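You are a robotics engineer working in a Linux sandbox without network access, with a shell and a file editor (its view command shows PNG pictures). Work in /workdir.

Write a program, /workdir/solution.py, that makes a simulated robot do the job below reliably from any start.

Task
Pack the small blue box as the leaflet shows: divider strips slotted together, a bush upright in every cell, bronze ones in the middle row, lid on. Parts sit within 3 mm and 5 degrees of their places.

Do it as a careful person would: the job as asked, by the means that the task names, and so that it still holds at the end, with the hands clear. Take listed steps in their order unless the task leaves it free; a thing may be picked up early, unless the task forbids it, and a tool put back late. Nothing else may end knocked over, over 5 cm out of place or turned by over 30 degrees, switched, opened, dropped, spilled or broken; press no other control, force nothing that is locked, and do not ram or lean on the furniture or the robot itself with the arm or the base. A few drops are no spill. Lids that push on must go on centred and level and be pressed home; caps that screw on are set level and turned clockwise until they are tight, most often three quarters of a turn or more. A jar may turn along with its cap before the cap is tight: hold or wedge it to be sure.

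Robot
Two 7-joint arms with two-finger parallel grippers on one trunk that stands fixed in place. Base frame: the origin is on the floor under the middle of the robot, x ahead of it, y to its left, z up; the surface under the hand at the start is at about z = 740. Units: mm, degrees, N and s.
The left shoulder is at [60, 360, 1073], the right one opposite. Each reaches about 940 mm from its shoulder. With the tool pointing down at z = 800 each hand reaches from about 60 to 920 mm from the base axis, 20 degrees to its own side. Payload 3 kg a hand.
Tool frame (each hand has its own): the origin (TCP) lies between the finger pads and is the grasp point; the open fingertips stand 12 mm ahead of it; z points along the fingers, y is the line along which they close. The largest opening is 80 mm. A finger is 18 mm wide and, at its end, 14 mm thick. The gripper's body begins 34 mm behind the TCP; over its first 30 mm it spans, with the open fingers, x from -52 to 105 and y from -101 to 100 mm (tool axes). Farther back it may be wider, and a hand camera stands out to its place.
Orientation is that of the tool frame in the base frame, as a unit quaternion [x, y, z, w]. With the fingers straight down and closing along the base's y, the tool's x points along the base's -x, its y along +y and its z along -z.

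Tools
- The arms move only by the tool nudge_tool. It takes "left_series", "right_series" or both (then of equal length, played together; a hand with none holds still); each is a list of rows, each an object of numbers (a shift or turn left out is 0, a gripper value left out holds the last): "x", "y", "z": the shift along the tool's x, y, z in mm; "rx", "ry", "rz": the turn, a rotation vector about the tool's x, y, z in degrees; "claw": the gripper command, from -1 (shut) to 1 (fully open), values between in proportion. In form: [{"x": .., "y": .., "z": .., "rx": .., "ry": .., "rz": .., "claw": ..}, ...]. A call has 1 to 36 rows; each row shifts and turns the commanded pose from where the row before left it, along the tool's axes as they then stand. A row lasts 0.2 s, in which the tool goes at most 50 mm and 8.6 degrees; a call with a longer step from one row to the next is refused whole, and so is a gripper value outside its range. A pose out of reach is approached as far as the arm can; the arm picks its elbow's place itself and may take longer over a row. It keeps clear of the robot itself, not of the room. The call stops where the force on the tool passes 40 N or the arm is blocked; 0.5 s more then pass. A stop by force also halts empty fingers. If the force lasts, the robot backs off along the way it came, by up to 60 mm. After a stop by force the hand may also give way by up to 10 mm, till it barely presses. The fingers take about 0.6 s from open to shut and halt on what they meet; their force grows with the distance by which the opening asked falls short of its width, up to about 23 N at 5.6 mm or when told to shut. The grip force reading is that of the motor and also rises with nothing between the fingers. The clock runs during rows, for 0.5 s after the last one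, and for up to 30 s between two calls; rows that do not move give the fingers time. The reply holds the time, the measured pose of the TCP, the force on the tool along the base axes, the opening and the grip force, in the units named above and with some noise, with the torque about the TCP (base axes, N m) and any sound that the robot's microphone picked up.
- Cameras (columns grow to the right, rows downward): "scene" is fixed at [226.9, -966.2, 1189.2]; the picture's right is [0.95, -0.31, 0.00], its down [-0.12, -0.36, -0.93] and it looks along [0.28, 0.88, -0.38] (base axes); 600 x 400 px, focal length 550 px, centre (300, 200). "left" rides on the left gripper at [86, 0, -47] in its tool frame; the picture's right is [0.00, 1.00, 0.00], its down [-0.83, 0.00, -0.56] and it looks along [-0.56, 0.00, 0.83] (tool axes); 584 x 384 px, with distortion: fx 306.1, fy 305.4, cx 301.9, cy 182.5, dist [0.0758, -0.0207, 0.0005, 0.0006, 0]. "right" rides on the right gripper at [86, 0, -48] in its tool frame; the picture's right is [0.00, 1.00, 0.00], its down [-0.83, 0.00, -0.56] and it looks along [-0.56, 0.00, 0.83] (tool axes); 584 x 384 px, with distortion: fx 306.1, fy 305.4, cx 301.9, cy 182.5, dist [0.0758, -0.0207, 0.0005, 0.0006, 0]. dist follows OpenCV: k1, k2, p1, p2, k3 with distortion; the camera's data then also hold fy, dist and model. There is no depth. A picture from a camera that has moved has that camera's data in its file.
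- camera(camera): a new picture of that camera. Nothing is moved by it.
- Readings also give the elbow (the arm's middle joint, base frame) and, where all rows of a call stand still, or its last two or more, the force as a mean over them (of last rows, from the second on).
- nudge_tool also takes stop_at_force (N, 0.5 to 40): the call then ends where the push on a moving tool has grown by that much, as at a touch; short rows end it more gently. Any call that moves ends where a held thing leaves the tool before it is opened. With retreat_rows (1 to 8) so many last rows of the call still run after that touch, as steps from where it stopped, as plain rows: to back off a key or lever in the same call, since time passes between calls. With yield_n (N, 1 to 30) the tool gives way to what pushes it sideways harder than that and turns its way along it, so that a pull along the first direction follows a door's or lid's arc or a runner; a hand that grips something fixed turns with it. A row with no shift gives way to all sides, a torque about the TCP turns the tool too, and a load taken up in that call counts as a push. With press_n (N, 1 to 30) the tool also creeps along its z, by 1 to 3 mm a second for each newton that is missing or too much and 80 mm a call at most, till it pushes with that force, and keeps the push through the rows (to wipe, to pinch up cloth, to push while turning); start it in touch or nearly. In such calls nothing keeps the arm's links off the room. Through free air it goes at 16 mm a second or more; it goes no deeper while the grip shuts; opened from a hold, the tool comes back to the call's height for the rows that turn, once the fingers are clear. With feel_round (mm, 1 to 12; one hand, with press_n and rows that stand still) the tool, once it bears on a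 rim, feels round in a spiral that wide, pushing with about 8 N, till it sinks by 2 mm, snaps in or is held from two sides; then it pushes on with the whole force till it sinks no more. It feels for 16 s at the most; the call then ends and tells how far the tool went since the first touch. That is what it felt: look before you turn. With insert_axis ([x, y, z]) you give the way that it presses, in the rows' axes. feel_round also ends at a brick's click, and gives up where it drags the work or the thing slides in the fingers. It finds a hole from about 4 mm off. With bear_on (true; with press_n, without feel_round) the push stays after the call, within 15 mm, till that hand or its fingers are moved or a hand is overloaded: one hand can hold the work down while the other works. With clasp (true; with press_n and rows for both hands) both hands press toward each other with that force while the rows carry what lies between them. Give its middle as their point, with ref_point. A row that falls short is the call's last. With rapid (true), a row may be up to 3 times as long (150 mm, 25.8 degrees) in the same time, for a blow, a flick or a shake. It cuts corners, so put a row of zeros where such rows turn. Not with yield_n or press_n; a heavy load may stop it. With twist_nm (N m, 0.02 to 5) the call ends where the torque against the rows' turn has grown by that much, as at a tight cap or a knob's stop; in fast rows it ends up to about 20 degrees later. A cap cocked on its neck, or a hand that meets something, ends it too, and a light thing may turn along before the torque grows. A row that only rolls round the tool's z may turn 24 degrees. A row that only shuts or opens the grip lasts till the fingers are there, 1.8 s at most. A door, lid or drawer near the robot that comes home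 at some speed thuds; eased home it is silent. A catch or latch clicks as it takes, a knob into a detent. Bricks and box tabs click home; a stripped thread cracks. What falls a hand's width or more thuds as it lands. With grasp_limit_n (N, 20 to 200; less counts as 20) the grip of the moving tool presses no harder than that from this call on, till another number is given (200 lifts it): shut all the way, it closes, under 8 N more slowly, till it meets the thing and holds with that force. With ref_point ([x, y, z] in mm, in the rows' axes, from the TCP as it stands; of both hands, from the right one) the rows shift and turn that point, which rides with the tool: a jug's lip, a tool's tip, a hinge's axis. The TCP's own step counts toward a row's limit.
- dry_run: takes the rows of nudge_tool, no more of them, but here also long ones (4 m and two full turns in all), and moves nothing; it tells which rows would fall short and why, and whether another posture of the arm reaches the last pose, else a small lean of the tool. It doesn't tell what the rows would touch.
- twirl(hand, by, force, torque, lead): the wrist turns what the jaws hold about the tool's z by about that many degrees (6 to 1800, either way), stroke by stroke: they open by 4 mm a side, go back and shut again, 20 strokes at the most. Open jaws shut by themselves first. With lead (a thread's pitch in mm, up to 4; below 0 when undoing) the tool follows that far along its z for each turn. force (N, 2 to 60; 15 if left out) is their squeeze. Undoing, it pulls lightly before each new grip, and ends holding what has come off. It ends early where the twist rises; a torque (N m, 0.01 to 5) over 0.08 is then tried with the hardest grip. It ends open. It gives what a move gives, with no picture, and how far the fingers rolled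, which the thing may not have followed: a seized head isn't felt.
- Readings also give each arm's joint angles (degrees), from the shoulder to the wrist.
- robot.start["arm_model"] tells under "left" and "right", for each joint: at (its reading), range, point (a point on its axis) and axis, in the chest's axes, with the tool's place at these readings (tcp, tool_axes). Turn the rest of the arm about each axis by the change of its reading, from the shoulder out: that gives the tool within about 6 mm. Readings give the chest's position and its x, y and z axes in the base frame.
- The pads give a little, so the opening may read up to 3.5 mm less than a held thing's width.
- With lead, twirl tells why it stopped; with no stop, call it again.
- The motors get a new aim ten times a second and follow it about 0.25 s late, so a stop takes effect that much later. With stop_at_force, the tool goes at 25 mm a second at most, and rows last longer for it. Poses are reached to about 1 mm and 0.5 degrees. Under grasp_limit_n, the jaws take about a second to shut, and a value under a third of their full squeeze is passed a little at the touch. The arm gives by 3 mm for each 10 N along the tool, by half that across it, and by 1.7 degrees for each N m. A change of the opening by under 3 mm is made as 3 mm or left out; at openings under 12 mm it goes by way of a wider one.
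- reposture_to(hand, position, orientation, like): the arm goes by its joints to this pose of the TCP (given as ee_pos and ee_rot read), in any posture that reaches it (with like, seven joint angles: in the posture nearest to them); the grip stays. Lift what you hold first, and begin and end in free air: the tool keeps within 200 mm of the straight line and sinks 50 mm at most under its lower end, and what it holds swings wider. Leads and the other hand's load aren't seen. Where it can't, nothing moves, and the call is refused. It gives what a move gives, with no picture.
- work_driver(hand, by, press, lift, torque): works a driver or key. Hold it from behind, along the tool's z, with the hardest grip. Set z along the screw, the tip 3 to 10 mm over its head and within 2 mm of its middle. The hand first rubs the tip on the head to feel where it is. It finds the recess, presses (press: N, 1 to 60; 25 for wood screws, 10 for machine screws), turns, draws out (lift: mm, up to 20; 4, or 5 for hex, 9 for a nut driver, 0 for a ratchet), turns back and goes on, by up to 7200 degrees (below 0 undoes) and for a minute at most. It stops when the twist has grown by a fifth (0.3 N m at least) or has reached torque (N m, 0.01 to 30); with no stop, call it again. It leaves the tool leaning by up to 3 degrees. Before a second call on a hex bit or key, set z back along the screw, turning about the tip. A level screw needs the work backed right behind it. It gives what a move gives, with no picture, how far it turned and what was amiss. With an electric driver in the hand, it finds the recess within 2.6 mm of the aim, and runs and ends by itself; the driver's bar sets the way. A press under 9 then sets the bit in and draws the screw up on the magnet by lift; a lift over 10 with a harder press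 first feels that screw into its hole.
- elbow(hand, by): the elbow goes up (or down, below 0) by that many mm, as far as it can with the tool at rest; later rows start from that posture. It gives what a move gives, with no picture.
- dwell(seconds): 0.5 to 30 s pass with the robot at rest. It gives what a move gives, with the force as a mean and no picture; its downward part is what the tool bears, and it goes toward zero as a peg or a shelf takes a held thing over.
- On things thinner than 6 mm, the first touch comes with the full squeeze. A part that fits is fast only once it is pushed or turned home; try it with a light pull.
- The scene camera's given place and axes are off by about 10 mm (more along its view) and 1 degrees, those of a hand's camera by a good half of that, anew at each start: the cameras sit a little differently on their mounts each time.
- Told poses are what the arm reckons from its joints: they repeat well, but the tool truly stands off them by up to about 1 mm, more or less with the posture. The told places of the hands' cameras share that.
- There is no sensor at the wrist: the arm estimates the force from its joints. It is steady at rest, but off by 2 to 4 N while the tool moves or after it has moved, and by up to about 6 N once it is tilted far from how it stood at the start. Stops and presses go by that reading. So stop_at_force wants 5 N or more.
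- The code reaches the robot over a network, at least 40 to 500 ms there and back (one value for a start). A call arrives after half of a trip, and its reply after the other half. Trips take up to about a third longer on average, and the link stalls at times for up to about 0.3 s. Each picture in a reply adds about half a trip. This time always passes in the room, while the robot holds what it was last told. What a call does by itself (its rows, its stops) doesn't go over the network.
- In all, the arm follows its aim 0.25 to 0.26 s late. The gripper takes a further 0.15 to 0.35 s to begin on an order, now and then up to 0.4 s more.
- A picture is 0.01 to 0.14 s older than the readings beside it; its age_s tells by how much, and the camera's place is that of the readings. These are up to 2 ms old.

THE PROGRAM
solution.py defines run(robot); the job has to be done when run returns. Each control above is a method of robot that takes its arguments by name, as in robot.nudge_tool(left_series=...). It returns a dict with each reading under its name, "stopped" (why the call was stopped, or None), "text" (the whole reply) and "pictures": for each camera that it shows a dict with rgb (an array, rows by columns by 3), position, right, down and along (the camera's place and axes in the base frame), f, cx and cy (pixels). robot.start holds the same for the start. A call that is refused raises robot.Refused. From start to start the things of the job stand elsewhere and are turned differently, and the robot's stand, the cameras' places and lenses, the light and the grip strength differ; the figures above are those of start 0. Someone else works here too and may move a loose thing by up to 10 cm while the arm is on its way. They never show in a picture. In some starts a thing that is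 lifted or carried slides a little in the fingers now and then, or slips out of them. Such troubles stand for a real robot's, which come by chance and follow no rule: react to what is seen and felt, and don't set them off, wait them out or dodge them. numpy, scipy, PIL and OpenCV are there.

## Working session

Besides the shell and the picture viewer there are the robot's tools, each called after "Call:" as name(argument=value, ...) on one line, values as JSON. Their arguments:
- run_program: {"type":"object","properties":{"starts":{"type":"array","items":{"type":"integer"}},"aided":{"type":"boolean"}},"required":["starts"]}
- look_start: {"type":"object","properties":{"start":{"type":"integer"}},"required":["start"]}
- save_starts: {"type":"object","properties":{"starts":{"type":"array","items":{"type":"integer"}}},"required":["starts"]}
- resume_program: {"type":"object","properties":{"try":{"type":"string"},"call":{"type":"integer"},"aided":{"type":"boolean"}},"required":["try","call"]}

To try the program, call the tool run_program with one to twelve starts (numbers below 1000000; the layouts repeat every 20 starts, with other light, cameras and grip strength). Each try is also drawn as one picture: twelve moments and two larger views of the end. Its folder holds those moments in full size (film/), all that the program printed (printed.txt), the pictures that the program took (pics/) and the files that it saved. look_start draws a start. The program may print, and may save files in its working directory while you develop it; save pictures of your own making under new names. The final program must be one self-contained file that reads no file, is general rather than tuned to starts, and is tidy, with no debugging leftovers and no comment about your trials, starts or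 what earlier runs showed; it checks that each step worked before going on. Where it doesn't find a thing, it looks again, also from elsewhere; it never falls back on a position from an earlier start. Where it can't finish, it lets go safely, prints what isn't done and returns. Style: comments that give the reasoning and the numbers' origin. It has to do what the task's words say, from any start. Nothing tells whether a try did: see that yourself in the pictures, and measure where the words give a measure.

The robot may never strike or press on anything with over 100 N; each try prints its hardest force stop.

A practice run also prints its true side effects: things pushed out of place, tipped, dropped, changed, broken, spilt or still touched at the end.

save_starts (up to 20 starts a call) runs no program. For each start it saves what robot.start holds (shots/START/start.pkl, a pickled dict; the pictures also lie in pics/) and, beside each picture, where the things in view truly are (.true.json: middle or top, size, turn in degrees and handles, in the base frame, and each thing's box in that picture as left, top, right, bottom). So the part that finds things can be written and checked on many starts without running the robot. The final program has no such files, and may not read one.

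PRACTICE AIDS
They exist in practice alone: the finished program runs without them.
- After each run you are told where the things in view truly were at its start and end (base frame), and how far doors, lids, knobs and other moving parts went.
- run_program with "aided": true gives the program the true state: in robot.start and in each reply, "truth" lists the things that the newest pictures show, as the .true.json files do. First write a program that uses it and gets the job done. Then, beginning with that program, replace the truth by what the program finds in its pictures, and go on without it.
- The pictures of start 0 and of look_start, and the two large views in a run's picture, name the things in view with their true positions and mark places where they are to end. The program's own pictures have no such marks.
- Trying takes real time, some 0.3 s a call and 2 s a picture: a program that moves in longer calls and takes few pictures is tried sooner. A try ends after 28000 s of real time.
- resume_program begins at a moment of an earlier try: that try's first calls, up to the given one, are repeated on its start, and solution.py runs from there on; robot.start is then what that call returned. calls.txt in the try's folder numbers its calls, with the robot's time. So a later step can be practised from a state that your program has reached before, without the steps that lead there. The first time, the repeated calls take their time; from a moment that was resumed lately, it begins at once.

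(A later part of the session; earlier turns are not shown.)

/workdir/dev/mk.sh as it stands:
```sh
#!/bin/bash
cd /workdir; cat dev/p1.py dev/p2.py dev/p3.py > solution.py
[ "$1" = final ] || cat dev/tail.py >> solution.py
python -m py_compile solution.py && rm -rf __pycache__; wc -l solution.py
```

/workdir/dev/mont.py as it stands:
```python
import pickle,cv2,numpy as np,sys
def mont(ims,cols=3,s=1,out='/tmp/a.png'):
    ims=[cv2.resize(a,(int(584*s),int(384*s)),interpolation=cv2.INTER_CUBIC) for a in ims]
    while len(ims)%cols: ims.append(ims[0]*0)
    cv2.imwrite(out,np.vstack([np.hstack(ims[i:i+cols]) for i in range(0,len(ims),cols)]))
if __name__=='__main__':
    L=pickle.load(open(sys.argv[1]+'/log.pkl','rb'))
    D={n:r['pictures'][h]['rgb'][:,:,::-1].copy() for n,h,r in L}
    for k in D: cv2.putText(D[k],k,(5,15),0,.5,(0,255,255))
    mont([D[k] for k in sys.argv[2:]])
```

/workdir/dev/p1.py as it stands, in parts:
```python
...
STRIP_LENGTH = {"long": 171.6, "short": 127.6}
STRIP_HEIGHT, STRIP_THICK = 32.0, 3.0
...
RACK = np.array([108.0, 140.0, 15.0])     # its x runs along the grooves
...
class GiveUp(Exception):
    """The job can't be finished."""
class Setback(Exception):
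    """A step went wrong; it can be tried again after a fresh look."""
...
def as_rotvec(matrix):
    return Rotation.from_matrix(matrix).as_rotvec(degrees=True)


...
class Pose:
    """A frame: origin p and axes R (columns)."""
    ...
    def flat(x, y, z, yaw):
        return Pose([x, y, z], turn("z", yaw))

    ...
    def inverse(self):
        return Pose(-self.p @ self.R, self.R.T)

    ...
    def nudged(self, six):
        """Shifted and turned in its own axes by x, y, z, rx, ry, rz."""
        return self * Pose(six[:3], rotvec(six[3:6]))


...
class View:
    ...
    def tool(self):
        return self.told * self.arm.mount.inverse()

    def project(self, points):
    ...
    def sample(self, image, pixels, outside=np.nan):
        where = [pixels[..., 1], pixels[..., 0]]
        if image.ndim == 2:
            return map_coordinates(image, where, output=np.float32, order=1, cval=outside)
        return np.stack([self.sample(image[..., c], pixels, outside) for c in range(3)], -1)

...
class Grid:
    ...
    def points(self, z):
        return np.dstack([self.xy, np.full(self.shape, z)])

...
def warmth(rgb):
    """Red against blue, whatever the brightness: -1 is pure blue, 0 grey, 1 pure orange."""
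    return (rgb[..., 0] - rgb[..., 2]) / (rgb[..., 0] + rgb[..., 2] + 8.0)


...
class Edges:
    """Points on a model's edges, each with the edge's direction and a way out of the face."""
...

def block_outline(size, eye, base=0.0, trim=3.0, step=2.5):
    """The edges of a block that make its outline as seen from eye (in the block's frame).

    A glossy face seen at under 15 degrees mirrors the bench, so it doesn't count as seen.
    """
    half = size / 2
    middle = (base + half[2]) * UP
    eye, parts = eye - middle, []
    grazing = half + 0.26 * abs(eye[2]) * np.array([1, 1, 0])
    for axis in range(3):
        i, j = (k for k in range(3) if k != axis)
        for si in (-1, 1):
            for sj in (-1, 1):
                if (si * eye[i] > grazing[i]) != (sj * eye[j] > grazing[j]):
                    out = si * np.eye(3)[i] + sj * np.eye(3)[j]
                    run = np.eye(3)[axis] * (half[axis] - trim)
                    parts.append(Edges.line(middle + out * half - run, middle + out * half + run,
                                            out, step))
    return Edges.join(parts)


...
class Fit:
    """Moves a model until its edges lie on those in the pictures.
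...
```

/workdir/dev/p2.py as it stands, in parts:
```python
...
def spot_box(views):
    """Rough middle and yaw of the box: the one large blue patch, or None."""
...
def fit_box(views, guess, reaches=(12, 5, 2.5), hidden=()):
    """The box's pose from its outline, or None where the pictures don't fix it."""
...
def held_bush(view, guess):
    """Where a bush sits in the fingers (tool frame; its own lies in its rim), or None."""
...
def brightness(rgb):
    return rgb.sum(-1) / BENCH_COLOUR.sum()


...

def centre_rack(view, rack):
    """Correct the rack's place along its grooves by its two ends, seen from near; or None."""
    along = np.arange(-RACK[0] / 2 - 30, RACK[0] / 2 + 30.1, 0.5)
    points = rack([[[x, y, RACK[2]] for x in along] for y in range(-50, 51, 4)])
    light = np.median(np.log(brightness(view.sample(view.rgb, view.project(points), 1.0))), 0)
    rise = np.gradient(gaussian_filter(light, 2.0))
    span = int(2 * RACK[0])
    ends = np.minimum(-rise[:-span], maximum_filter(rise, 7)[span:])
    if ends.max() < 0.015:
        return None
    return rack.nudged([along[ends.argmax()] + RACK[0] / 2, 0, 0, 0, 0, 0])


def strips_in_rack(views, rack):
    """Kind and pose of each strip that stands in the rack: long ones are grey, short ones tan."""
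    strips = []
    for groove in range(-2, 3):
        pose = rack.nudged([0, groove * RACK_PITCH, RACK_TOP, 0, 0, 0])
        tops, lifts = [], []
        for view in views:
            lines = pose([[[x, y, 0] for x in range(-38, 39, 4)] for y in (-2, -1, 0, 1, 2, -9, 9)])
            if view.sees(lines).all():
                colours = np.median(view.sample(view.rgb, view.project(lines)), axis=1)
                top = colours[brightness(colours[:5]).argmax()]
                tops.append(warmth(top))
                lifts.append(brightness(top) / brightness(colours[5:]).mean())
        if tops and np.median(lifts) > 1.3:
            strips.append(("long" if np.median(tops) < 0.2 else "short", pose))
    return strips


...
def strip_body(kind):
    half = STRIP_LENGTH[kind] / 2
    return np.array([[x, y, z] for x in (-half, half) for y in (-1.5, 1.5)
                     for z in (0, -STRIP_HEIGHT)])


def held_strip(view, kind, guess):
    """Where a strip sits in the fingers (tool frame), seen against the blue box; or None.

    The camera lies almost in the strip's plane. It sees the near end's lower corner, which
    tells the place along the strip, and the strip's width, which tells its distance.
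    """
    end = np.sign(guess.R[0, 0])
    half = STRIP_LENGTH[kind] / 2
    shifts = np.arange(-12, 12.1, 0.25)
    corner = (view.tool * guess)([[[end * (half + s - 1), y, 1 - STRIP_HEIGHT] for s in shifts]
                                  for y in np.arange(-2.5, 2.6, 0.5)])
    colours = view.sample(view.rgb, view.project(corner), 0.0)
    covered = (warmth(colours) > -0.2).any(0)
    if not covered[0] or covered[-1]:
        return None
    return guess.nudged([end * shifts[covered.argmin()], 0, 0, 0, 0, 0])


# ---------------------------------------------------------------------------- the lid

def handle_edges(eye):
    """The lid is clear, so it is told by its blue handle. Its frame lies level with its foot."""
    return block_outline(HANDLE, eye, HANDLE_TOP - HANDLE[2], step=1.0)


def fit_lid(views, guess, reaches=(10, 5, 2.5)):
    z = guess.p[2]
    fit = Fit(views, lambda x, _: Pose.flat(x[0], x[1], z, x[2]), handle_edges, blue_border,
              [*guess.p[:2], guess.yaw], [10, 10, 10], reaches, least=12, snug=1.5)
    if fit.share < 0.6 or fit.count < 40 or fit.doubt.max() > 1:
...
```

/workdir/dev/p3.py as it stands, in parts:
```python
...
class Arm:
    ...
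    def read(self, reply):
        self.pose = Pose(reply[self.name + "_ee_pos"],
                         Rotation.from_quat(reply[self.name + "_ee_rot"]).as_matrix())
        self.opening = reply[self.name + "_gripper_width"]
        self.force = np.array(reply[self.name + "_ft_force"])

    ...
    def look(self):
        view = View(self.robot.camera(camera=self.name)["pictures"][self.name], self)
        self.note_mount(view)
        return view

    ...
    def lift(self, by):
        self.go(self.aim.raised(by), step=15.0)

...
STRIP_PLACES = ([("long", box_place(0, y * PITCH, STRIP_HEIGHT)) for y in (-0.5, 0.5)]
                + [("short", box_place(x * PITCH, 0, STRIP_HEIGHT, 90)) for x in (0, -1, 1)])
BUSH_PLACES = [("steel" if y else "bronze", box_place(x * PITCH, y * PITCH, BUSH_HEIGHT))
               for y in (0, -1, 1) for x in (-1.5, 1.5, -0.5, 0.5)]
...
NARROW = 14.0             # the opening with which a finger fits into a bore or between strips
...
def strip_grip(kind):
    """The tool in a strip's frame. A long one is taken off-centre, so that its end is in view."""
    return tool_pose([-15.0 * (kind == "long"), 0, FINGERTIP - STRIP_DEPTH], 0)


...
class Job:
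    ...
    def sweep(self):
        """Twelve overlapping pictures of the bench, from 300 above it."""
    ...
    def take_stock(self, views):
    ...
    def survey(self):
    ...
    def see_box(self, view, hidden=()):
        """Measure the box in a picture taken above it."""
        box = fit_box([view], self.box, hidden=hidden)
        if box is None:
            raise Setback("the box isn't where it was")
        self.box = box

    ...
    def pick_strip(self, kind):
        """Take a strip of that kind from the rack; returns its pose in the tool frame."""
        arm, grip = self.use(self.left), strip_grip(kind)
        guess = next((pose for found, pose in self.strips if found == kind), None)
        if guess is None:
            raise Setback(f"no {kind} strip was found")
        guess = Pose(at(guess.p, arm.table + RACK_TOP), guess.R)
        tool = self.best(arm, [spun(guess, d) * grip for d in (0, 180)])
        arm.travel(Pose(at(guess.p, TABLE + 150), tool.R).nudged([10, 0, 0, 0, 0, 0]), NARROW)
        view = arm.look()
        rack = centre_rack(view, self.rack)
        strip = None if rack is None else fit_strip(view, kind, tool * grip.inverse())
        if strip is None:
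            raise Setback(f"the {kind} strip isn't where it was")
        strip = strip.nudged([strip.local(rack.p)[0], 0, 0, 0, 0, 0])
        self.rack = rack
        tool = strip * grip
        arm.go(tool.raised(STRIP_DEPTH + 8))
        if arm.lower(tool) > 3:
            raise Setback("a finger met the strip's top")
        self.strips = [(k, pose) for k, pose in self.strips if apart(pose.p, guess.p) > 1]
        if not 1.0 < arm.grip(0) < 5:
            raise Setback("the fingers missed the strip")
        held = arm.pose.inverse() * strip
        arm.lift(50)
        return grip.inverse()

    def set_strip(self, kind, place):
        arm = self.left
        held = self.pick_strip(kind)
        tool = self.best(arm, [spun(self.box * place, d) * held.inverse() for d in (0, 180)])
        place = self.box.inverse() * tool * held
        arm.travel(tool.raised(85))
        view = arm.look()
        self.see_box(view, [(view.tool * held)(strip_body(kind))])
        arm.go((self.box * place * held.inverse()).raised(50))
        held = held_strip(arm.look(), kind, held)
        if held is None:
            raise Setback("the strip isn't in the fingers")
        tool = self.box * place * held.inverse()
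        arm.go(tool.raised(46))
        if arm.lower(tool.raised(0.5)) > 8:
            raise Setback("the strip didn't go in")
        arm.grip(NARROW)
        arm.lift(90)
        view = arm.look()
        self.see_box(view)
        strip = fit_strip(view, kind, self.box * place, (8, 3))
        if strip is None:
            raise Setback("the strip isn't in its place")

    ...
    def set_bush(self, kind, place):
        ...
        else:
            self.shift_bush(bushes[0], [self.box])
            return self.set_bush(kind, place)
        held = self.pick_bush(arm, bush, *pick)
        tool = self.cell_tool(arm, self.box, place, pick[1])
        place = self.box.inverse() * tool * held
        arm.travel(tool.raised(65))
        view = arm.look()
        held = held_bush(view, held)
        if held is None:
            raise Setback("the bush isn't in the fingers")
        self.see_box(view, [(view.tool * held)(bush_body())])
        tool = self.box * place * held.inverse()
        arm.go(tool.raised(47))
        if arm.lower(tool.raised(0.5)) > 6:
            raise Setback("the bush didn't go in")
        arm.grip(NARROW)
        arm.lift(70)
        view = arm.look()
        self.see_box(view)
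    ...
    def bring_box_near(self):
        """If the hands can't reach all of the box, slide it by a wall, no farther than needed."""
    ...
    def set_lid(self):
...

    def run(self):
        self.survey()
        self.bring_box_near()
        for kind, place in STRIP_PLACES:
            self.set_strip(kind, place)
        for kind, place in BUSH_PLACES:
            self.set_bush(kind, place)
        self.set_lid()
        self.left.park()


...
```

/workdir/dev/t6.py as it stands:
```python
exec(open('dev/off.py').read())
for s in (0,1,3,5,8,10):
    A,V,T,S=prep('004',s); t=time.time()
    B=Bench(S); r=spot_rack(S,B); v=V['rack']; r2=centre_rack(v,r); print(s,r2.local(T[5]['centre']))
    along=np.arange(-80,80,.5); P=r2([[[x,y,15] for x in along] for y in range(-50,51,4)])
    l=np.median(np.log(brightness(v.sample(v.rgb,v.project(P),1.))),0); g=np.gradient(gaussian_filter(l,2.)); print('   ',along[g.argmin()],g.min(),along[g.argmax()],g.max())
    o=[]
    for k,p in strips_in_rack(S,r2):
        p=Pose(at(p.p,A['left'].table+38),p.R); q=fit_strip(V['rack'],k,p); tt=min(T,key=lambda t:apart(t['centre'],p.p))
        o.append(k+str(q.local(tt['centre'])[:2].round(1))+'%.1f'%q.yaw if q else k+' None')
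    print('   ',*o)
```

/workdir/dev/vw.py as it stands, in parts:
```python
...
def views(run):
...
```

View /tmp/a.png

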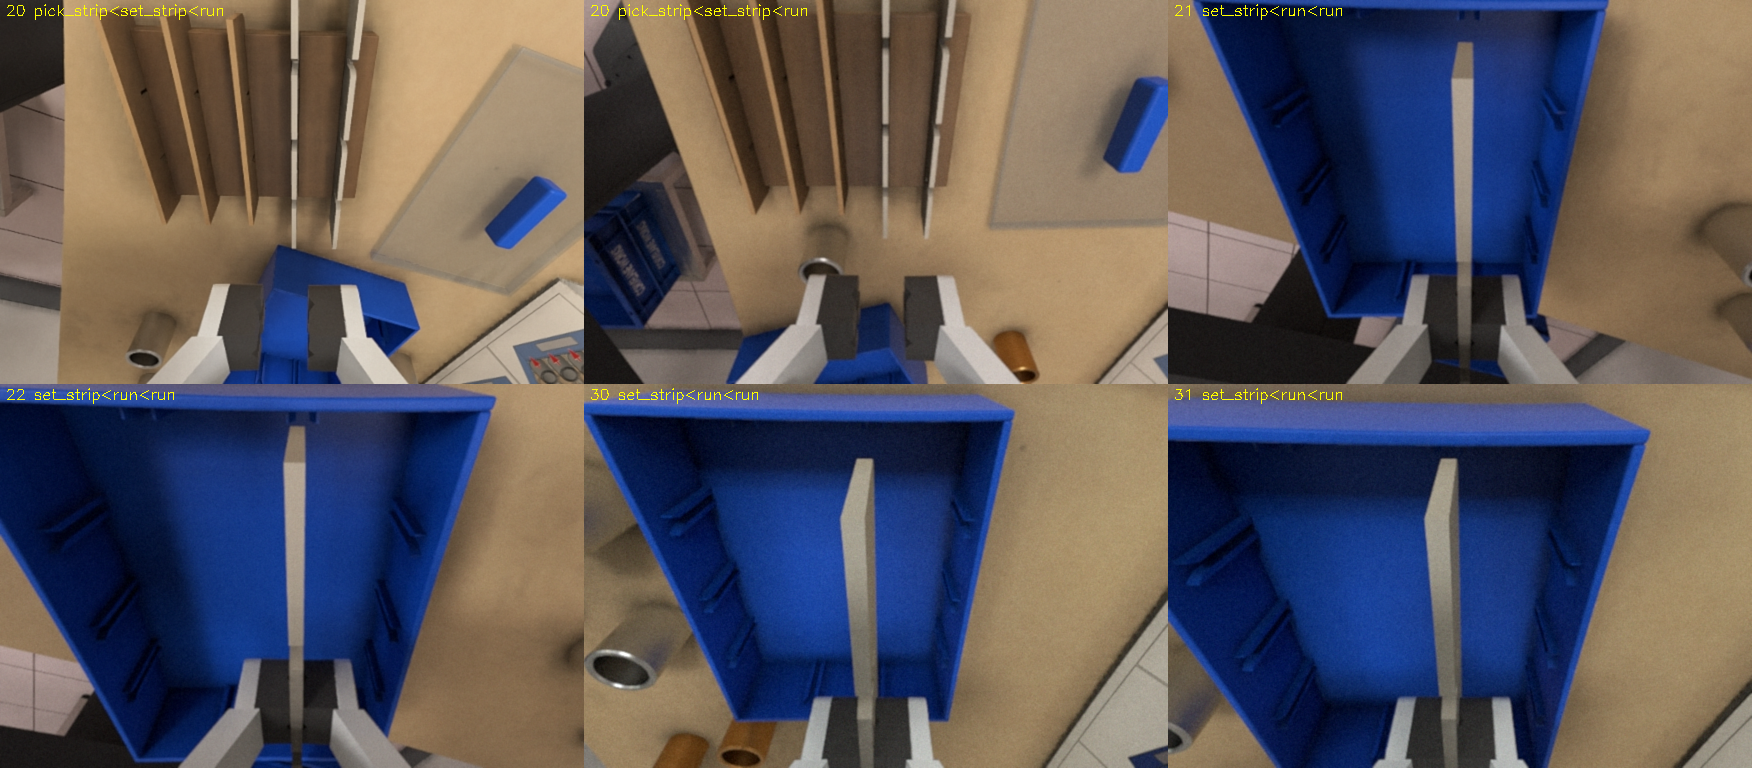

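```bash
cd /workdir && python - <<'E'
s=open('/workdir/dev/p2.py').read()
a=s.index("def held_strip"); b=s.index("# ---------------------------------------------------------------------------- the lid")
s=s[:a]+'''def held_strip(view, kind, guess):
    """Where a strip sits in the fingers (tool frame), seen against the blue box; or None.

    The camera lies almost in the strip's plane. It sees the near end's lower corner, which
    tells the place along the strip, and the strip's width, which tells its distance.
    """
    end = np.sign(guess.R[0, 0])
    size = np.array([STRIP_LENGTH[kind], STRIP_THICK, STRIP_HEIGHT])
    shifts = np.arange(-12, 12.1, 0.25)
    corner = (view.tool * guess)([[[end * (size[0] / 2 + s - 1), y, 1 - STRIP_HEIGHT]
                                   for s in shifts] for y in np.arange(-2.5, 2.6, 0.5)])
    bare = ~(warmth(view.sample(view.rgb, view.project(corner))) > -0.2).any(0)
    if bare[0] or not bare.any():
        return None
    guess = guess.nudged([end * shifts[bare.argmax()], 0, 0, 0, 0, 0])

    def edges(eye):
        outline = block_outline(size, eye, -STRIP_HEIGHT, trim=0.5, step=0.7, glossy=False)
        near = guess(outline.points)[:, 0] > 33      # farther on, the fingers are behind it
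        return Edges(outline.points[near], outline.along[near], -outline.outward[near])

    def place(x, _):
        return view.tool * guess.nudged([x[0], x[1], x[2], 0, x[3], x[4]])

    fit = Fit([view], place, edges, blue_border, [0] * 5, [2, 1, 1, 1, 0.5], (8, 4, 2.5), least=12)
    return view.tool.inverse() * place(fit.x, view) if fit.share > 0.45 else None


'''+s[b:]
open('/workdir/dev/p2.py','w').write(s)
s=open('/workdir/dev/p1.py').read()
s=s.replace("def block_outline(size, eye, base=0.0, trim=3.0, step=2.5):","def block_outline(size, eye, base=0.0, trim=3.0, step=2.5, glossy=True):")
s=s.replace("grazing = half + 0.26 * abs(eye[2])","grazing = half + glossy * 0.26 * abs(eye[2])")
open('/workdir/dev/p1.py','w').write(s)
E
cat > dev/t9.py <<'E'
exec(open('dev/vw.py').read())
v=views('005_start0')[20]; r=Pose.flat(416.4,200.7,740,-67)
along=np.arange(-80,80,2.); P=r([[[x,y,15] for x in along] for y in range(-50,51,4)])
c=np.median(v.sample(v.rgb,v.project(P),1.),0); print(brightness(c)); print(c[:,1]/c[:,0])
for run in('005_start1','005_start3'):
    for v in views(run)[-2:]:
        g=strip_grip('long').inverse(); h=held_strip(v,'long',g); d=g.inverse()*h
        t=min([t for t in v.truth if 'long' in t['name']],key=lambda t:-t['centre'][2])
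        print(d.p,as_rotvec(d.R),(v.tool*h)([0,0,-16]),t['centre'],t['tilt'])
E
python dev/t9.py
```

```text
[0.67 0.9  0.82 0.75 0.65 0.6  0.55 0.52 0.52 0.51 0.51 0.5  0.5  0.5  0.5  0.49 0.5  0.49 0.49 0.49 0.49 0.49 0.49 0.49 0.49 0.49 0.48 0.49 0.48 0.48 0.49 0.49 0.48
 0.48 0.49 0.49 0.48 0.48 0.48 0.48 0.48 0.47 0.47 0.47 0.46 0.46 0.46 0.46 0.45 0.45 0.45 0.46 0.46 0.46 0.46 0.45 0.45 0.45 0.44 0.44 0.45 0.45 0.48 0.6  0.61 0.66
 0.66 0.7  0.74 0.74 0.75 0.76 0.78 0.79 0.8  0.81 0.8  0.79 0.79 0.78]
[0.79 0.79 0.79 0.79 0.79 0.79 0.76 0.7  0.71 0.71 0.72 0.72 0.71 0.71 0.71 0.72 0.72 0.72 0.72 0.72 0.72 0.72 0.72 0.72 0.73 0.73 0.72 0.73 0.73 0.73 0.73 0.74 0.73
 0.74 0.74 0.74 0.72 0.74 0.74 0.74 0.74 0.74 0.74 0.74 0.74 0.74 0.73 0.74 0.73 0.72 0.72 0.72 0.73 0.72 0.74 0.74 0.72 0.73 0.72 0.73 0.72 0.73 0.73 0.78 0.76 0.77
 0.77 0.79 0.79 0.78 0.78 0.79 0.78 0.78 0.79 0.79 0.78 0.79 0.79 0.79]
[-0.67 -0.53  1.43] [-0.    0.79  0.12] [514.42 -82.87 845.93] [515.0, -83.0, 845.0] 0
[-0.77 -0.51  1.47] [0.   0.89 0.13] [514.65 -82.34 811.39] [515.0, -83.0, 810.0] 0
[-0.25  0.58  0.29] [ 0.    0.62 -0.2 ] [711.18 -39.07 844.09] [711.0, -40.0, 844.0] 0
[-0.34  0.69  0.3 ] [ 0.    0.65 -0.15] [711.55 -39.74 809.61] [711.0, -41.0, 809.0] 0
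```

```bash
cd /workdir && python - <<'E'
s=open('/workdir/dev/p2.py').read()
a=s.index("def centre_rack"); b=s.index("def strips_in_rack")
s=s[:a]+'''def centre_rack(view, rack):
    """Correct the rack's place along its grooves by its two ends, seen from near; or None.

    Its shadow is as dark as the rack itself, but 8 % less red.
    """
    along = np.arange(-RACK[0] / 2 - 35, RACK[0] / 2 + 35.1)
    points = rack([[[x, y, RACK[2]] for x in along] for y in range(-50, 51, 2)])
    colours = view.sample(view.rgb + 1, view.project(points), 1.0)
    redness = np.median(np.log(colours[..., 0] / colours[..., 1]), 0)
    rise = np.correlate(redness, np.repeat([-1, 0, 1], [5, 1, 5]) / 5, "same")
    span = int(RACK[0])
    near, far = rise[:-span], -rise[span:]
    best = (np.minimum(near, 0.1) + np.minimum(far, 0.1) + np.minimum(near, far))[6:-6].argmax() + 6
    if min(near[best], far[best]) < 0.02:
        return None
    return rack.nudged([along[best] + RACK[0] / 2, 0, 0, 0, 0, 0])


'''+s[b:]
open('/workdir/dev/p2.py','w').write(s)
s=open('/workdir/dev/p3.py').read()
s=s.replace("tool.R).nudged([10, 0, 0, 0, 0, 0]), NARROW)","tool.R).nudged([25, 0, 0, 0, 0, 0]), NARROW)")
open('/workdir/dev/p3.py','w').write(s)
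E
sed -i 's/^    along=np.*//; s/^    l=np.median.*//; s/^    o=\[\]/    continue/' dev/t6.py; python dev/t6.py; dev/mk.sh
```

```text
0 [-0.67  0.63 22.  ]
1 [ 0.17  0.68 22.  ]
3 [ 3.07  1.17 22.  ]
5 [ 0.31  1.21 22.  ]
8 [ 0.07  0.5  22.  ]
10 [-0.53  0.01 22.  ]
1386 solution.py
```

Call:
run_program(starts=[0,1,5], aided=true)

```text
start 0: the program ran to its end; ended at 262 s after 141 calls; force stops 0; side effects: db bush4 is still touched; picture: runs/006_start0/film.png
truly, at the start (base frame, mm): small transit box middle [541.0, 18.0, 763.0], turned -89.0 degrees; long divider strip middle [440.0, 223.0, 762.0], turned -67.0 degrees; long divider strip middle [467.0, 235.0, 762.0], turned -67.0 degrees; short divider strip middle [357.0, 189.0, 762.0], turned -67.0 degrees; short divider strip middle [384.0, 200.0, 762.0], turned -67.0 degrees; short divider strip middle [412.0, 212.0, 762.0], turned -67.0 degrees; steel bush middle [526.0, -200.0, 760.0], turned -59.0 degrees; steel bush middle [417.0, -381.0, 760.0], turned 4.0 degrees; steel bush middle [413.0, -194.0, 760.0], turned -78.0 degrees; steel bush middle [366.0, -302.0, 760.0], turned 67.0 degrees; bronze bush middle [648.0, -426.0, 760.0], turned -71.0 degrees; bronze bush middle [646.0, -488.0, 760.0], turned 110.0 degrees; bronze bush middle [504.0, -449.0, 760.0], turned 62.0 degrees; bronze bush middle [612.0, -186.0, 760.0], turned -92.0 degrees; steel bush middle [687.0, -236.0, 760.0], turned 94.0 degrees; steel bush middle [684.0, -170.0, 760.0], turned 7.0 degrees
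truly, at the end (base frame, mm): small transit box middle [541.0, 14.0, 763.0], turned -89.0 degrees; long divider strip middle [563.0, 14.0, 760.0], turned -89.0 degrees; long divider strip middle [519.0, 13.0, 760.0], turned -89.0 degrees; short divider strip middle [541.0, 14.0, 760.0], turned 1.0 degrees; short divider strip middle [542.0, -30.0, 760.0], turned 1.0 degrees; short divider strip middle [541.0, 58.0, 760.0], turned 1.0 degrees; steel bush middle [526.0, -200.0, 760.0], turned -59.0 degrees; steel bush middle [417.0, -381.0, 760.0], turned 4.0 degrees; steel bush middle [413.0, -194.0, 760.0], turned -78.0 degrees; steel bush middle [366.0, -302.0, 760.0], turned 67.0 degrees; bronze bush middle [541.0, 80.0, 827.0], turned -26.0 degrees; bronze bush middle [646.0, -488.0, 760.0], turned 110.0 degrees; bronze bush middle [504.0, -449.0, 760.0], turned 62.0 degrees; bronze bush middle [542.0, -53.0, 764.0], turned 16.0 degrees; steel bush middle [687.0, -236.0, 760.0], turned 94.0 degrees; steel bush middle [684.0, -170.0, 760.0], turned 7.0 degrees
Not finished: the bush isn't in the fingers
t 261.6 real 341 looks 45

start 1: the program ran to its end; ended at 215 s after 113 calls; force stops 0; side effects: db short2 is still touched; picture: runs/006_start1/film.png
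truly, at the start (base frame, mm): small transit box middle [507.0, -63.0, 763.0], turned 24.0 degrees; long divider strip middle [545.0, 249.0, 762.0], turned -87.0 degrees; long divider strip middle [575.0, 250.0, 762.0], turned -87.0 degrees; short divider strip middle [456.0, 244.0, 762.0], turned -87.0 degrees; short divider strip middle [485.0, 246.0, 762.0], turned -87.0 degrees; short divider strip middle [515.0, 247.0, 762.0], turned -87.0 degrees; steel bush middle [505.0, -412.0, 760.0], turned 83.0 degrees; steel bush middle [546.0, -265.0, 760.0], turned -11.0 degrees; steel bush middle [485.0, -349.0, 760.0], turned 126.0 degrees; steel bush middle [642.0, -268.0, 760.0], turned 131.0 degrees; bronze bush middle [626.0, -466.0, 760.0], turned 44.0 degrees; bronze bush middle [719.0, -349.0, 760.0], turned -97.0 degrees; bronze bush middle [703.0, -23.0, 760.0], turned -63.0 degrees; bronze bush middle [663.0, -360.0, 760.0], turned -8.0 degrees; steel bush middle [487.0, -508.0, 760.0], turned 17.0 degrees; steel bush middle [741.0, -290.0, 760.0], turned -63.0 degrees
truly, at the end (base frame, mm): small transit box middle [505.0, -68.0, 763.0], turned 24.0 degrees; long divider strip middle [514.0, -88.0, 760.0], turned -156.0 degrees; long divider strip middle [496.0, -48.0, 760.0], turned -156.0 degrees; short divider strip middle [505.0, -68.0, 760.0], turned -66.0 degrees; short divider strip middle [464.0, -86.0, 760.0], turned -66.0 degrees; short divider strip middle [545.0, -50.0, 809.0], turned -66.0 degrees; steel bush middle [505.0, -412.0, 760.0], turned 83.0 degrees; steel bush middle [546.0, -265.0, 760.0], turned -11.0 degrees; steel bush middle [485.0, -349.0, 760.0], turned 126.0 degrees; steel bush middle [642.0, -268.0, 760.0],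 turned 131.0 degrees; bronze bush middle [626.0, -466.0, 760.0], turned 44.0 degrees; bronze bush middle [719.0, -349.0, 760.0], turned -97.0 degrees; bronze bush middle [703.0, -23.0, 760.0], turned -63.0 degrees; bronze bush middle [663.0, -360.0, 760.0], turned -8.0 degrees; steel bush middle [487.0, -508.0, 760.0], turned 17.0 degrees; steel bush middle [741.0, -290.0, 760.0], turned -63.0 degrees
Not finished: the strip isn't in the fingers
t 214.2 real 280 looks 39

start 5: the program ran to its end; ended at 275 s after 150 calls; force stops 0; side effects: none; picture: runs/006_start5/film.png
truly, at the start (base frame, mm): small transit box middle [647.0, 52.0, 763.0], turned 7.0 degrees; long divider strip middle [635.0, 266.0, 762.0], turned -99.0 degrees; long divider strip middle [665.0, 261.0, 762.0], turned -99.0 degrees; short divider strip middle [547.0, 280.0, 762.0], turned -99.0 degrees; short divider strip middle [576.0, 275.0, 762.0], turned -99.0 degrees; short divider strip middle [606.0, 270.0, 762.0], turned -99.0 degrees; steel bush middle [573.0, -96.0, 760.0], turned 63.0 degrees; steel bush middle [696.0, -283.0, 760.0], turned -92.0 degrees; steel bush middle [547.0, -269.0, 760.0], turned -77.0 degrees; steel bush middle [768.0, -440.0, 760.0], turned 2.0 degrees; bronze bush middle [643.0, -222.0, 760.0], turned 73.0 degrees; bronze bush middle [741.0, -158.0, 760.0], turned 47.0 degrees; bronze bush middle [573.0, -210.0, 760.0], turned -179.0 degrees; bronze bush middle [695.0, -413.0, 760.0], turned -6.0 degrees; steel bush middle [570.0, -350.0, 760.0], turned -148.0 degrees; steel bush middle [885.0, -326.0, 760.0], turned -87.0 degrees
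truly, at the end (base frame, mm): small transit box middle [644.0, 52.0, 763.0], turned 8.0 degrees; long divider strip middle [647.0, 31.0, 760.0], turned -172.0 degrees; long divider strip middle [641.0, 74.0, 760.0], turned -172.0 degrees; short divider strip middle [644.0, 52.0, 760.0], turned -82.0 degrees; short divider strip middle [600.0, 47.0, 760.0], turned -82.0 degrees; short divider strip middle [687.0, 58.0, 760.0], turned -82.0 degrees; steel bush middle [573.0, -96.0, 760.0], turned 63.0 degrees; steel bush middle [696.0, -283.0, 760.0], turned -92.0 degrees; steel bush middle [547.0, -269.0, 760.0], turned -77.0 degrees; steel bush middle [768.0, -440.0, 760.0], turned 2.0 degrees; bronze bush middle [724.0, -215.0, 760.0], turned 69.0 degrees; bronze bush middle [580.0, 44.0, 764.0], turned 70.0 degrees; bronze bush middle [710.0, 61.0, 764.0], turned 113.0 degrees; bronze bush middle [695.0, -413.0, 760.0], turned -6.0 degrees; steel bush middle [570.0, -350.0, 760.0], turned -148.0 degrees; steel bush middle [885.0, -326.0, 760.0], turned -87.0 degrees
Not finished: the fingers missed the bush
t 274.7 real 353 looks 47
```

```bash
cd /workdir && sed -n '/LOOK 20/,$p' runs/006_start1/log.txt | grep -v LOOK | sed 's/<set_strip//; s/<run//g; s/  */ /g' | cut -c1-150; tail -n 24 runs/006_start5/log.txt | sed 's/<run//g; s/  */ /g' | cut -c1-170;  tail -n 30 runs/006_start0/log.txt | sed 's/<run//g; s/  */ /g' | cut -c1-170; python dev/vw.py 006_1:-1 006_0:-4,-3,-1 006_5:-2,-1
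```

```text
 88.2 centre_rack P[514. 247.3 740. ] r[-87. 0. 0.]
 88.2 fit_strip P[545.3 230. 777.8] r[-86.8 0. 0. ] x [0.3 0.2] share 0.86 n 233
 90.5 L pick_strip 4 [543.9 263.9 798.4] w 14.1 F [ 2.6 0.7 -1.4] 
 93.4 L lower<pick_strip 10 [544.3 263.4 772.1] w 14.1 F [ 3.2 -0.2 -0.6] 
 94.9 L grip<pick_strip 1 [544.3 263.4 772.1] w 2.7 F [ 3.1 -0.2 -0.6] 
 96.9 L lift<pick_strip 5 [543.6 264.2 822.1] w 2.7 F [ 2.6 0.8 -1.2] 
 100.2 L travel 12 [528.6 -77.7 853.9] w 2.7 F [ 1.2 0.9 -1.3] 
 100.2 fit_box P[505.6 -62.9 739.8] r[23.8 0. 0. ] x [505.6 -62.9 23.8] share 1.00 n 149
 102.1 L set_strip 2 [528.4 -77.1 819.1] w 2.7 F [ 2. 0.2 -1.1] 
 102.1 held_strip P[-13.8 -0.4 -7.3] r[ 179.9 -0.7 -180. ] x [ 0.3 -0.4 1.3 0.7 0.1] share 0.91 n 177
 104.0 L set_strip 2 [527.7 -77.9 814.1] w 2.7 F [ 1.4 -0.2 1.2] 
 108.3 L lower 17 [527.3 -77.5 770.3] w 2.7 F [ 2.7 -0.7 1.3] 
 109.8 L grip 1 [527.1 -77.4 769. ] w 13.7 F [ 1.5 0.2 -0.4] 
 112.3 L lift 8 [527.4 -77.7 859.7] w 13.7 F [ 3.4 -0.1 -1.2] 
 112.3 fit_box P[503.6 -63.9 739.8] r[23.7 0. 0. ] x [503.6 -63.9 23.7] share 1.00 n 137
 112.3 fit_strip P[512.5 -84.2 775.3] r[-156.1 0. 0. ] x [0.1 0.2] share 1.00 n 271
 115.9 L travel<pick_strip 10 [573.6 256.9 890.3] w 13.7 F [ 2.8 -0.5 -1.1] 
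 115.9 centre_rack P[513.9 248.3 740. ] r[-87. 0. 0.]
 115.9 fit_strip P[575.2 231.5 777.8] r[-86.8 0. 0. ] x [0.3 0.2] share 0.86 n 233
 118.2 L pick_strip 4 [573.1 266.9 797.4] w 13.7 F [ 1.8 -0.9 -0.5] 
 121.2 L lower<pick_strip 10 [573.1 266.8 771.9] w 13.7 F [ 3.4 -0.2 1. ] 
 123.1 L grip<pick_strip 1 [573.2 266.8 772.1] w 2.7 F [ 3.5 -0.7 -0.4] 
 125.0 L lift<pick_strip 5 [573.9 266.8 821.7] w 2.7 F [ 3.2 0.7 -1.1] 
 128.3 L travel 12 [507.9 -38. 855.5] w 2.7 F [ 2. -0.3 -1. ] 
 128.3 fit_box P[503.6 -63.9 739.8] r[23.8 0. 0. ] x [503.6 -63.9 23.8] share 1.00 n 150
 130.3 L set_strip 2 [507.9 -37.9 819.4] w 2.7 F [ 0.9 -0.1 -1.2] 
 130.3 held_strip P[-15.8 -0.5 -7.6] r[ 179.9 -1.1 -180. ] x [ 0.3 -0.5 1.6 1.1 0.1] share 0.92 n 172
 132.2 L set_strip 2 [509.8 -38.3 814.3] w 2.7 F [ 2.5 -0.1 -0.4] 
 136.5 L lower 17 [510.1 -38.5 769.9] w 2.7 F [2.3 0.2 3.9] 
 138.4 L grip 1 [510.2 -38.5 770. ] w 13.7 F [ 3. -0.5 -0.2] 
 140.9 L lift 8 [510.2 -37.4 857.5] w 13.7 F [ 3.5 0.4 -1.6] 
 142.2 L lift 2 [510. -38.5 858.4] w 13.7 F [ 3.1 0. -1. ] 
 142.2 fit_box P[502.2 -65.5 739.8] r[23.8 0. 0. ] x [502.2 -65.5 23.8] share 1.00 n 136
 142.2 fit_strip P[493.6 -45.9 775.3] r[-156.2 0. 0. ] x [0.5 0. ] share 1.00 n 272
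 145.8 L travel<pick_strip 10 [453.3 250.6 888.8] w 13.7 F [ 2.8 -1.4 -0.8] 
 145.8 centre_rack P[513.9 248.3 740. ] r[-87. 0. 0.]
 145.8 fit_strip P[454.4 225.2 777.8] r[-86.7 0. 0. ] x [-0.7 0.3] share 0.74 n 183
 148.1 L pick_strip 4 [453.8 244.8 796.6] w 13.7 F [ 1.9 0.3 -0.2] 
 151.0 L lower<pick_strip 10 [453.4 244.7 772. ] w 13.7 F [ 1.3 -0.1 0. ] 
 152.5 L grip<pick_strip 1 [453.4 244.5 770.8] w 2.7 F [ 1.6 -0.4 -1.3] 
 154.4 L lift<pick_strip 5 [453.2 244.8 821.1] w 2.7 F [ 3.2 0.7 -1.3] 
 157.5 L travel 10 [502.1 -66. 854.6] w 2.7 F [ 2.1 0.5 -1.4] 
 157.5 fit_box P[502.8 -65.1 739.8] r[23.8 0. 0. ] x [502.8 -65.1 23.8] share 0.95 n 201
 159.4 L set_strip 2 [502.8 -64.9 819.6] w 2.7 F [ 3.4 0.4 -2. ] 
 159.4 held_strip P[ 0.8 -0.7 -6.6] r[-180. -1. 180.] x [-1.3 -0.7 0.6 1. -0. ] share 0.51 n 89
 161.3 L set_strip 2 [503.4 -65.1 815.1] w 2.7 F [ 2. -0.1 -1.7] 
 165.7 L lower 17 [504.3 -66.4 768.9] w 2.7 F [3.6 0.1 0.3] 
 167.2 L grip 1 [504.2 -66.4 767.9] w 13.7 F [ 2.2 -0.5 -0.4] 
 169.7 L lift 8 [503.8 -65.7 858.5] w 13.7 F [ 2.9 0.3 -1.9] 
 169.7 fit_box P[503.6 -66.5 739.8] r[23.8 0. 0. ] x [503.6 -66.5 23.8] share 0.89 n 187
 169.7 fit_strip P[503.3 -66.6 775.3] r[-66.2 0. 0. ] x [-0.3 -0. ] share 0.99 n 245
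 173.0 L travel<pick_strip 9 [482.7 251.7 889.7] w 13.7 F [ 1.8 -0.1 -1.4] 
 173.0 centre_rack P[513.9 248.3 740. ] r[-87. 0. 0.]
 173.0 fit_strip P[483.8 226.7 777.8] r[-86.6 0. 0. ] x [-1.2 0.4] share 0.81 n 201
 175.3 L pick_strip 4 [482.1 246.4 797. ] w 13.7 F [ 2.2 0.1 -1.5] 
 178.2 L lower<pick_strip 10 [482.7 246.1 771.4] w 13.7 F [ 3.4 -0.8 -0.6] 
 179.7 L grip<pick_strip 1 [482.8 246.1 771.5] w 2.7 F [ 2.9 0.6 -0.6] 
 181.7 L lift<pick_strip 5 [482. 245.9 820.5] w 2.7 F [ 2.8 1.2 -2.5] 
 185.0 L travel 11 [462.7 -84.9 853.9] w 2.7 F [ 2.1 -0.2 -2.3] 
 185.0 fit_box P[503.5 -66.6 739.8] r[23.7 0. 0. ] x [503.5 -66.6 23.7] share 0.96 n 157
 186.9 L set_strip 2 [462. -84.1 819.2] w 2.7 F [ 1.3 -0.1 -0.9] 
 186.9 held_strip P[ 1.1 -0.8 -6.2] r[-180. -1.1 180. ] x [-1.4 -0.8 0.2 1.1 -0. ] share 0.58 n 102
 188.7 L set_strip 2 [464.8 -84.9 815.2] w 2.7 F [ 1.9 0.4 -0.9] 
 193.1 L lower 17 [464. -84.8 770.2] w 2.7 F [ 3.3 -1. -0.1] 
 194.6 L grip 1 [463.9 -84.8 770.2] w 13.7 F [ 3.3 -1. -0.8] 
 197.1 L lift 8 [464.1 -84.4 860.6] w 13.7 F [ 2.9 -0.7 -2.8] 
 197.1 fit_box P[503.8 -67.8 739.8] r[24.1 0. 0. ] x [503.8 -67.8 24.1] share 0.90 n 151
 197.1 fit_strip P[463.4 -85.9 775.3] r[-65.9 0. 0. ] x [-0.3 0. ] share 0.99 n 245
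 200.4 L travel<pick_strip 9 [514.1 254.1 890. ] w 13.7 F [ 2.5 -2.3 -1.9] 
 200.4 centre_rack P[513.9 248.3 740. ] r[-87. 0. 0.]
 200.4 fit_strip P[513.2 228.3 777.8] r[-86.5 0. 0. ] x [-1.8 0.5] share 0.79 n 195
 202.7 L pick_strip 4 [511.9 247.9 798.1] w 13.7 F [ 2. 0.6 -1.5] 
 205.7 L lower<pick_strip 10 [511.8 247.8 772.2] w 13.7 F [ 2.7 -0.5 -0.6] 
 207.1 L grip<pick_strip 1 [511.9 247.8 772.4] w 2.7 F [ 2.3 0.1 -0.2] 
 209.1 L lift<pick_strip 5 [511.7 247.8 822.4] w 2.7 F [ 2. 0.4 -1.3] 
 212.2 L travel 10 [544.6 -49.6 854.1] w 2.7 F [ 2.3 0.6 -1.4] 
 212.2 fit_box P[503.8 -67.9 739.8] r[24.2 0. 0. ] x [503.8 -67.9 24.2] share 0.97 n 168
 214.2 L set_strip 2 [544.3 -49.2 819.4] w 2.7 F [ 3.2 -0.1 -2.4] 
 214.2 held_strip None x [-1.6 -1.2 -0. 0.5 -0.4] share 0.44 n 77
 214.2 !!! Setback the strip isn't in the fingers
 242.4 LOOK 42 right set_bush
 242.4 fit_box P[644.1 52.1 740. ] r[7.7 0. 0. ] x [644.1 52.1 7.7] share 0.99 n 185
 245.2 R travel<pick_bush<set_bush 7 [ 581.1 -221.8 855.4] w 14.2 F [0.3 0.1 0.7] 
 245.2 LOOK 43 right pick_bush<set_bush
 247.3 R pick_bush<set_bush 3 [ 581.1 -222.9 799.8] w 14.2 F [-0.5 -0.4 0.8] 
 249.4 R lower<pick_bush<set_bush 6 [ 580.4 -223.4 784.2] w 14.2 F [-0.8 -0.6 1.8] 
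 250.8 R grip<pick_bush<set_bush 1 [ 580.4 -223.4 784.4] w 5.9 F [-1. -0.6 1.9] 
 252.4 R lift<pick_bush<set_bush 4 [ 580. -223. 814.5] w 5.9 F [-0.4 -0.7 -0.7] 
 255.8 R travel<set_bush 12 [700.7 49.4 852.6] w 5.9 F [ 0.6 -1.2 -0.3] 
 255.8 LOOK 44 right set_bush
 255.8 held_bush P[ 0.2 14. 5.2] r[-180. -0. 179.9] x [-0.2 -0.4 -0.2 -0.1 0. ] share 0.92 n 46
 255.8 fit_box P[644.3 52.3 740. ] r[7.5 0. 0. ] x [644.3 52.3 7.5] share 1.00 n 92
 257.6 R set_bush 2 [701.7 49.9 835.9] w 5.9 F [-0.7 -0.5 0.1] 
 261.8 R lower<set_bush 17 [701.4 49.3 789.6] w 5.9 F [ 0.8 -0.8 1. ] 
 263.7 R grip<set_bush 1 [701.4 49.3 789.7] w 13.9 F [ 0.5 -0.7 2. ] 
 265.8 R lift<set_bush 6 [701.4 50. 859.4] w 13.9 F [0.4 0.1 1.2] 
 265.8 LOOK 45 right set_bush
 265.8 fit_box P[644.2 52.5 740. ] r[7.4 0. 0. ] x [644.2 52.5 7.4] share 1.00 n 127
 268.9 R travel<pick_bush<set_bush 8 [ 629.7 -229.1 856.1] w 13.9 F [ 0.2 -1.1 0.7] 
 268.9 LOOK 46 right pick_bush<set_bush
 271.0 R pick_bush<set_bush 3 [ 629.7 -228.8 800.4] w 13.9 F [ 0.1 -1.7 1.1] 
 273.2 R lower<pick_bush<set_bush 7 [ 631. -228.2 785.1] w 13.9 F [ 0.5 -1.1 1.6] 
 274.7 R grip<pick_bush<set_bush 1 [ 630.9 -228.2 785.2] w 0.0 F [ 0.6 -1.1 1.6] 
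 274.7 !!! Setback the fingers missed the bush
 215.8 fit_box P[541.4 13.1 739.8] r[91. 0. 0.] x [541.4 13.1 91. ] share 1.00 n 172
 215.8 fit_strip P[540.6 57.1 775.3] r[1.1 0. 0. ] x [-0. 0.] share 1.00 n 248
 219.8 L travel<park<use 12 [418.4 470.2 999.4] w 13.6 F [-0.4 -1. 1. ] 
 221.0 L travel<park<use 2 [419.6 469.4 999.8] w 13.6 F [-0.9 -1.3 0.9] 
 224.7 R travel<pick_bush<set_bush 10 [ 617.8 -198.6 856.1] w 14.6 F [ 0.7 0.7 -1.1] 
 224.7 LOOK 40 right pick_bush<set_bush
 227.6 R pick_bush<set_bush 3 [ 617.7 -198.7 800.2] w 14.6 F [0.5 0.4 0.2] 
 229.8 R lower<pick_bush<set_bush 7 [ 618. -198.9 785.6] w 14.6 F [ 0.6 0.5 -0.2] 
 231.3 R grip<pick_bush<set_bush 1 [ 618. -199.1 785.8] w 6.2 F [1. 0.1 0. ] 
 232.9 R lift<pick_bush<set_bush 4 [ 617.7 -199.1 815.3] w 6.2 F [ 0.8 1. -2.7] 
 237.2 R travel<set_bush 17 [552.5 -42.8 853.6] w 6.2 F [ 0.2 -1.4 -0.8] 
 237.2 LOOK 41 right set_bush
 237.2 held_bush P[-1.2 13.7 6.3] r[-180. -0.5 179.7] x [ 1.2 -0.7 -1.3 -0.3 0.5] share 0.73 n 32
 237.2 fit_box P[541.6 13.8 740.1] r[90.9 0. 0. ] x [541.6 13.8 90.9] share 1.00 n 175
 239.0 R set_bush 2 [552.9 -43.4 836.8] w 6.2 F [ 1.2 0.8 -1.7] 
 243.3 R lower<set_bush 17 [552.2 -43.2 790.6] w 5.9 F [1.6 0.1 0.4] 
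 244.7 R grip<set_bush 1 [552.2 -43.2 790.7] w 13.9 F [1.2 0.4 1.2] 
 246.8 R lift<set_bush 6 [552.5 -43.3 860.2] w 13.9 F [ 1.1 -0.2 0.2] 
 246.8 LOOK 42 right set_bush
 246.8 fit_box P[541.6 13.8 740.1] r[90.9 0. 0. ] x [541.6 13.8 90.9] share 1.00 n 187
 250.3 R travel<pick_bush<set_bush 10 [ 631.7 -426.3 855.8] w 13.9 F [ 3.6 0.1 -0.2] 
 250.3 LOOK 43 right pick_bush<set_bush
 252.4 R pick_bush<set_bush 3 [ 632.9 -427. 800.4] w 13.9 F [0.6 0.9 0. ] 
 254.7 R lower<pick_bush<set_bush 7 [ 632.8 -426.7 785.9] w 13.9 F [ 0.2 -0.9 0. ] 
 256.1 R grip<pick_bush<set_bush 1 [ 632.9 -426.8 786. ] w 6.2 F [ 0.4 -0.8 0.3] 
 257.8 R lift<pick_bush<set_bush 4 [ 632.3 -427.4 816.1] w 6.2 F [ 0.4 0. -1.8] 
 261.6 R travel<set_bush 15 [530.7 69.7 853.8] w 6.2 F [ 0.7 -0.2 0.2] 
 261.6 LOOK 44 right set_bush
 261.6 held_bush None x [ 1.3 0.5 -0.8 0.4 0.9] share 0.34 n 16
 261.6 !!! Setback the bush isn't in the fingers
```

View /tmp/a.png

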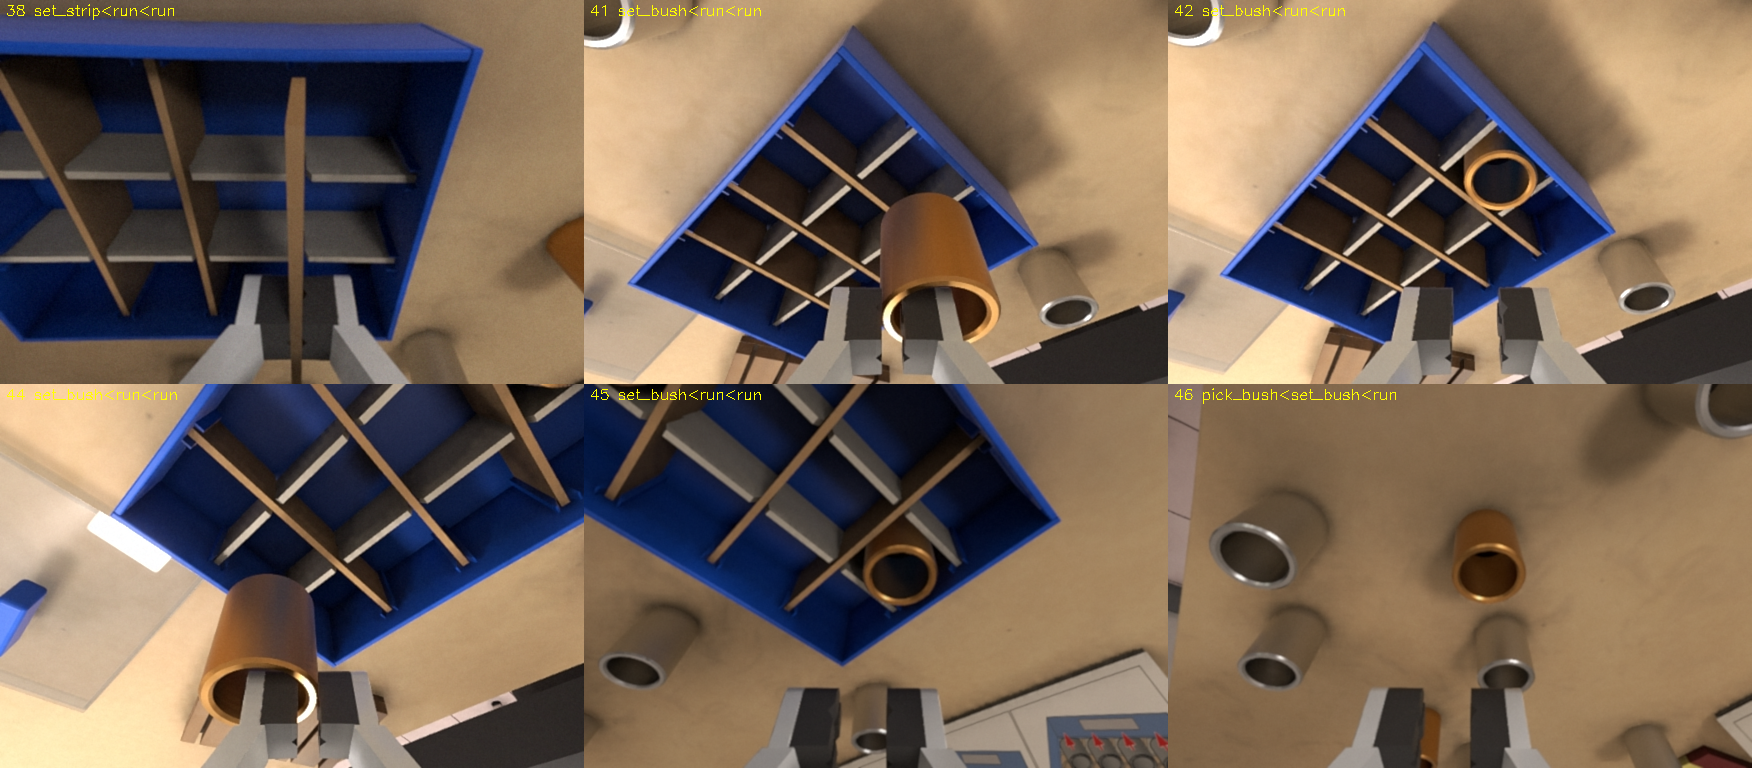

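```bash
cd /workdir && python - <<'E'
s=open('/workdir/dev/p3.py').read()
s=s.replace('''        held = held_strip(arm.look(), kind, held)
        if held is None:
            raise Setback("the strip isn't in the fingers")
''','''        if arm.opening < 1:
            raise Setback("the strip isn't in the fingers")
        near = arm.look()
        held = held_strip(near, kind, held) or held
        self.see_box(near, [(near.tool * held)(strip_body(kind))])
''')
s=s.replace('''        held = held_bush(view, held)
        if held is None:
            raise Setback("the bush isn't in the fingers")
''','''        if arm.opening < 2:
            raise Setback("the bush isn't in the fingers")
        held = held_bush(view, held) or held
''')
s=s.replace('''    def run(self):
        self.survey()
        self.bring_box_near()
        for kind, place in STRIP_PLACES:
            self.set_strip(kind, place)
        for kind, place in BUSH_PLACES:
            self.set_bush(kind, place)
        self.set_lid()
''','''    def persist(self, step, *args):
        for _ in range(3):
            try:
                return step(*args)
            except Setback as setback:
                print("Setback:", setback)
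                arm = self.active
                arm.look()
                if 1 < arm.opening < 10:
                    raise GiveUp("still holding")
                arm.lift(60)
                arm.look()
                self.views = self.sweep()
                self.box = fit_box([v for v in self.views if v.arm is self.right], spot_box(self.views) or self.box) or self.box
                self.take_stock(self.views)
        raise GiveUp("too many setbacks")

    def run(self):
        self.survey()
        self.persist(self.bring_box_near)
        for kind, place in STRIP_PLACES:
            self.persist(self.set_strip, kind, place)
        for kind, place in BUSH_PLACES:
            self.persist(self.set_bush, kind, place)
        self.persist(self.set_lid)
''')
open('/workdir/dev/p3.py','w').write(s)
E
dev/mk.sh
```

```text
1405 solution.py
```

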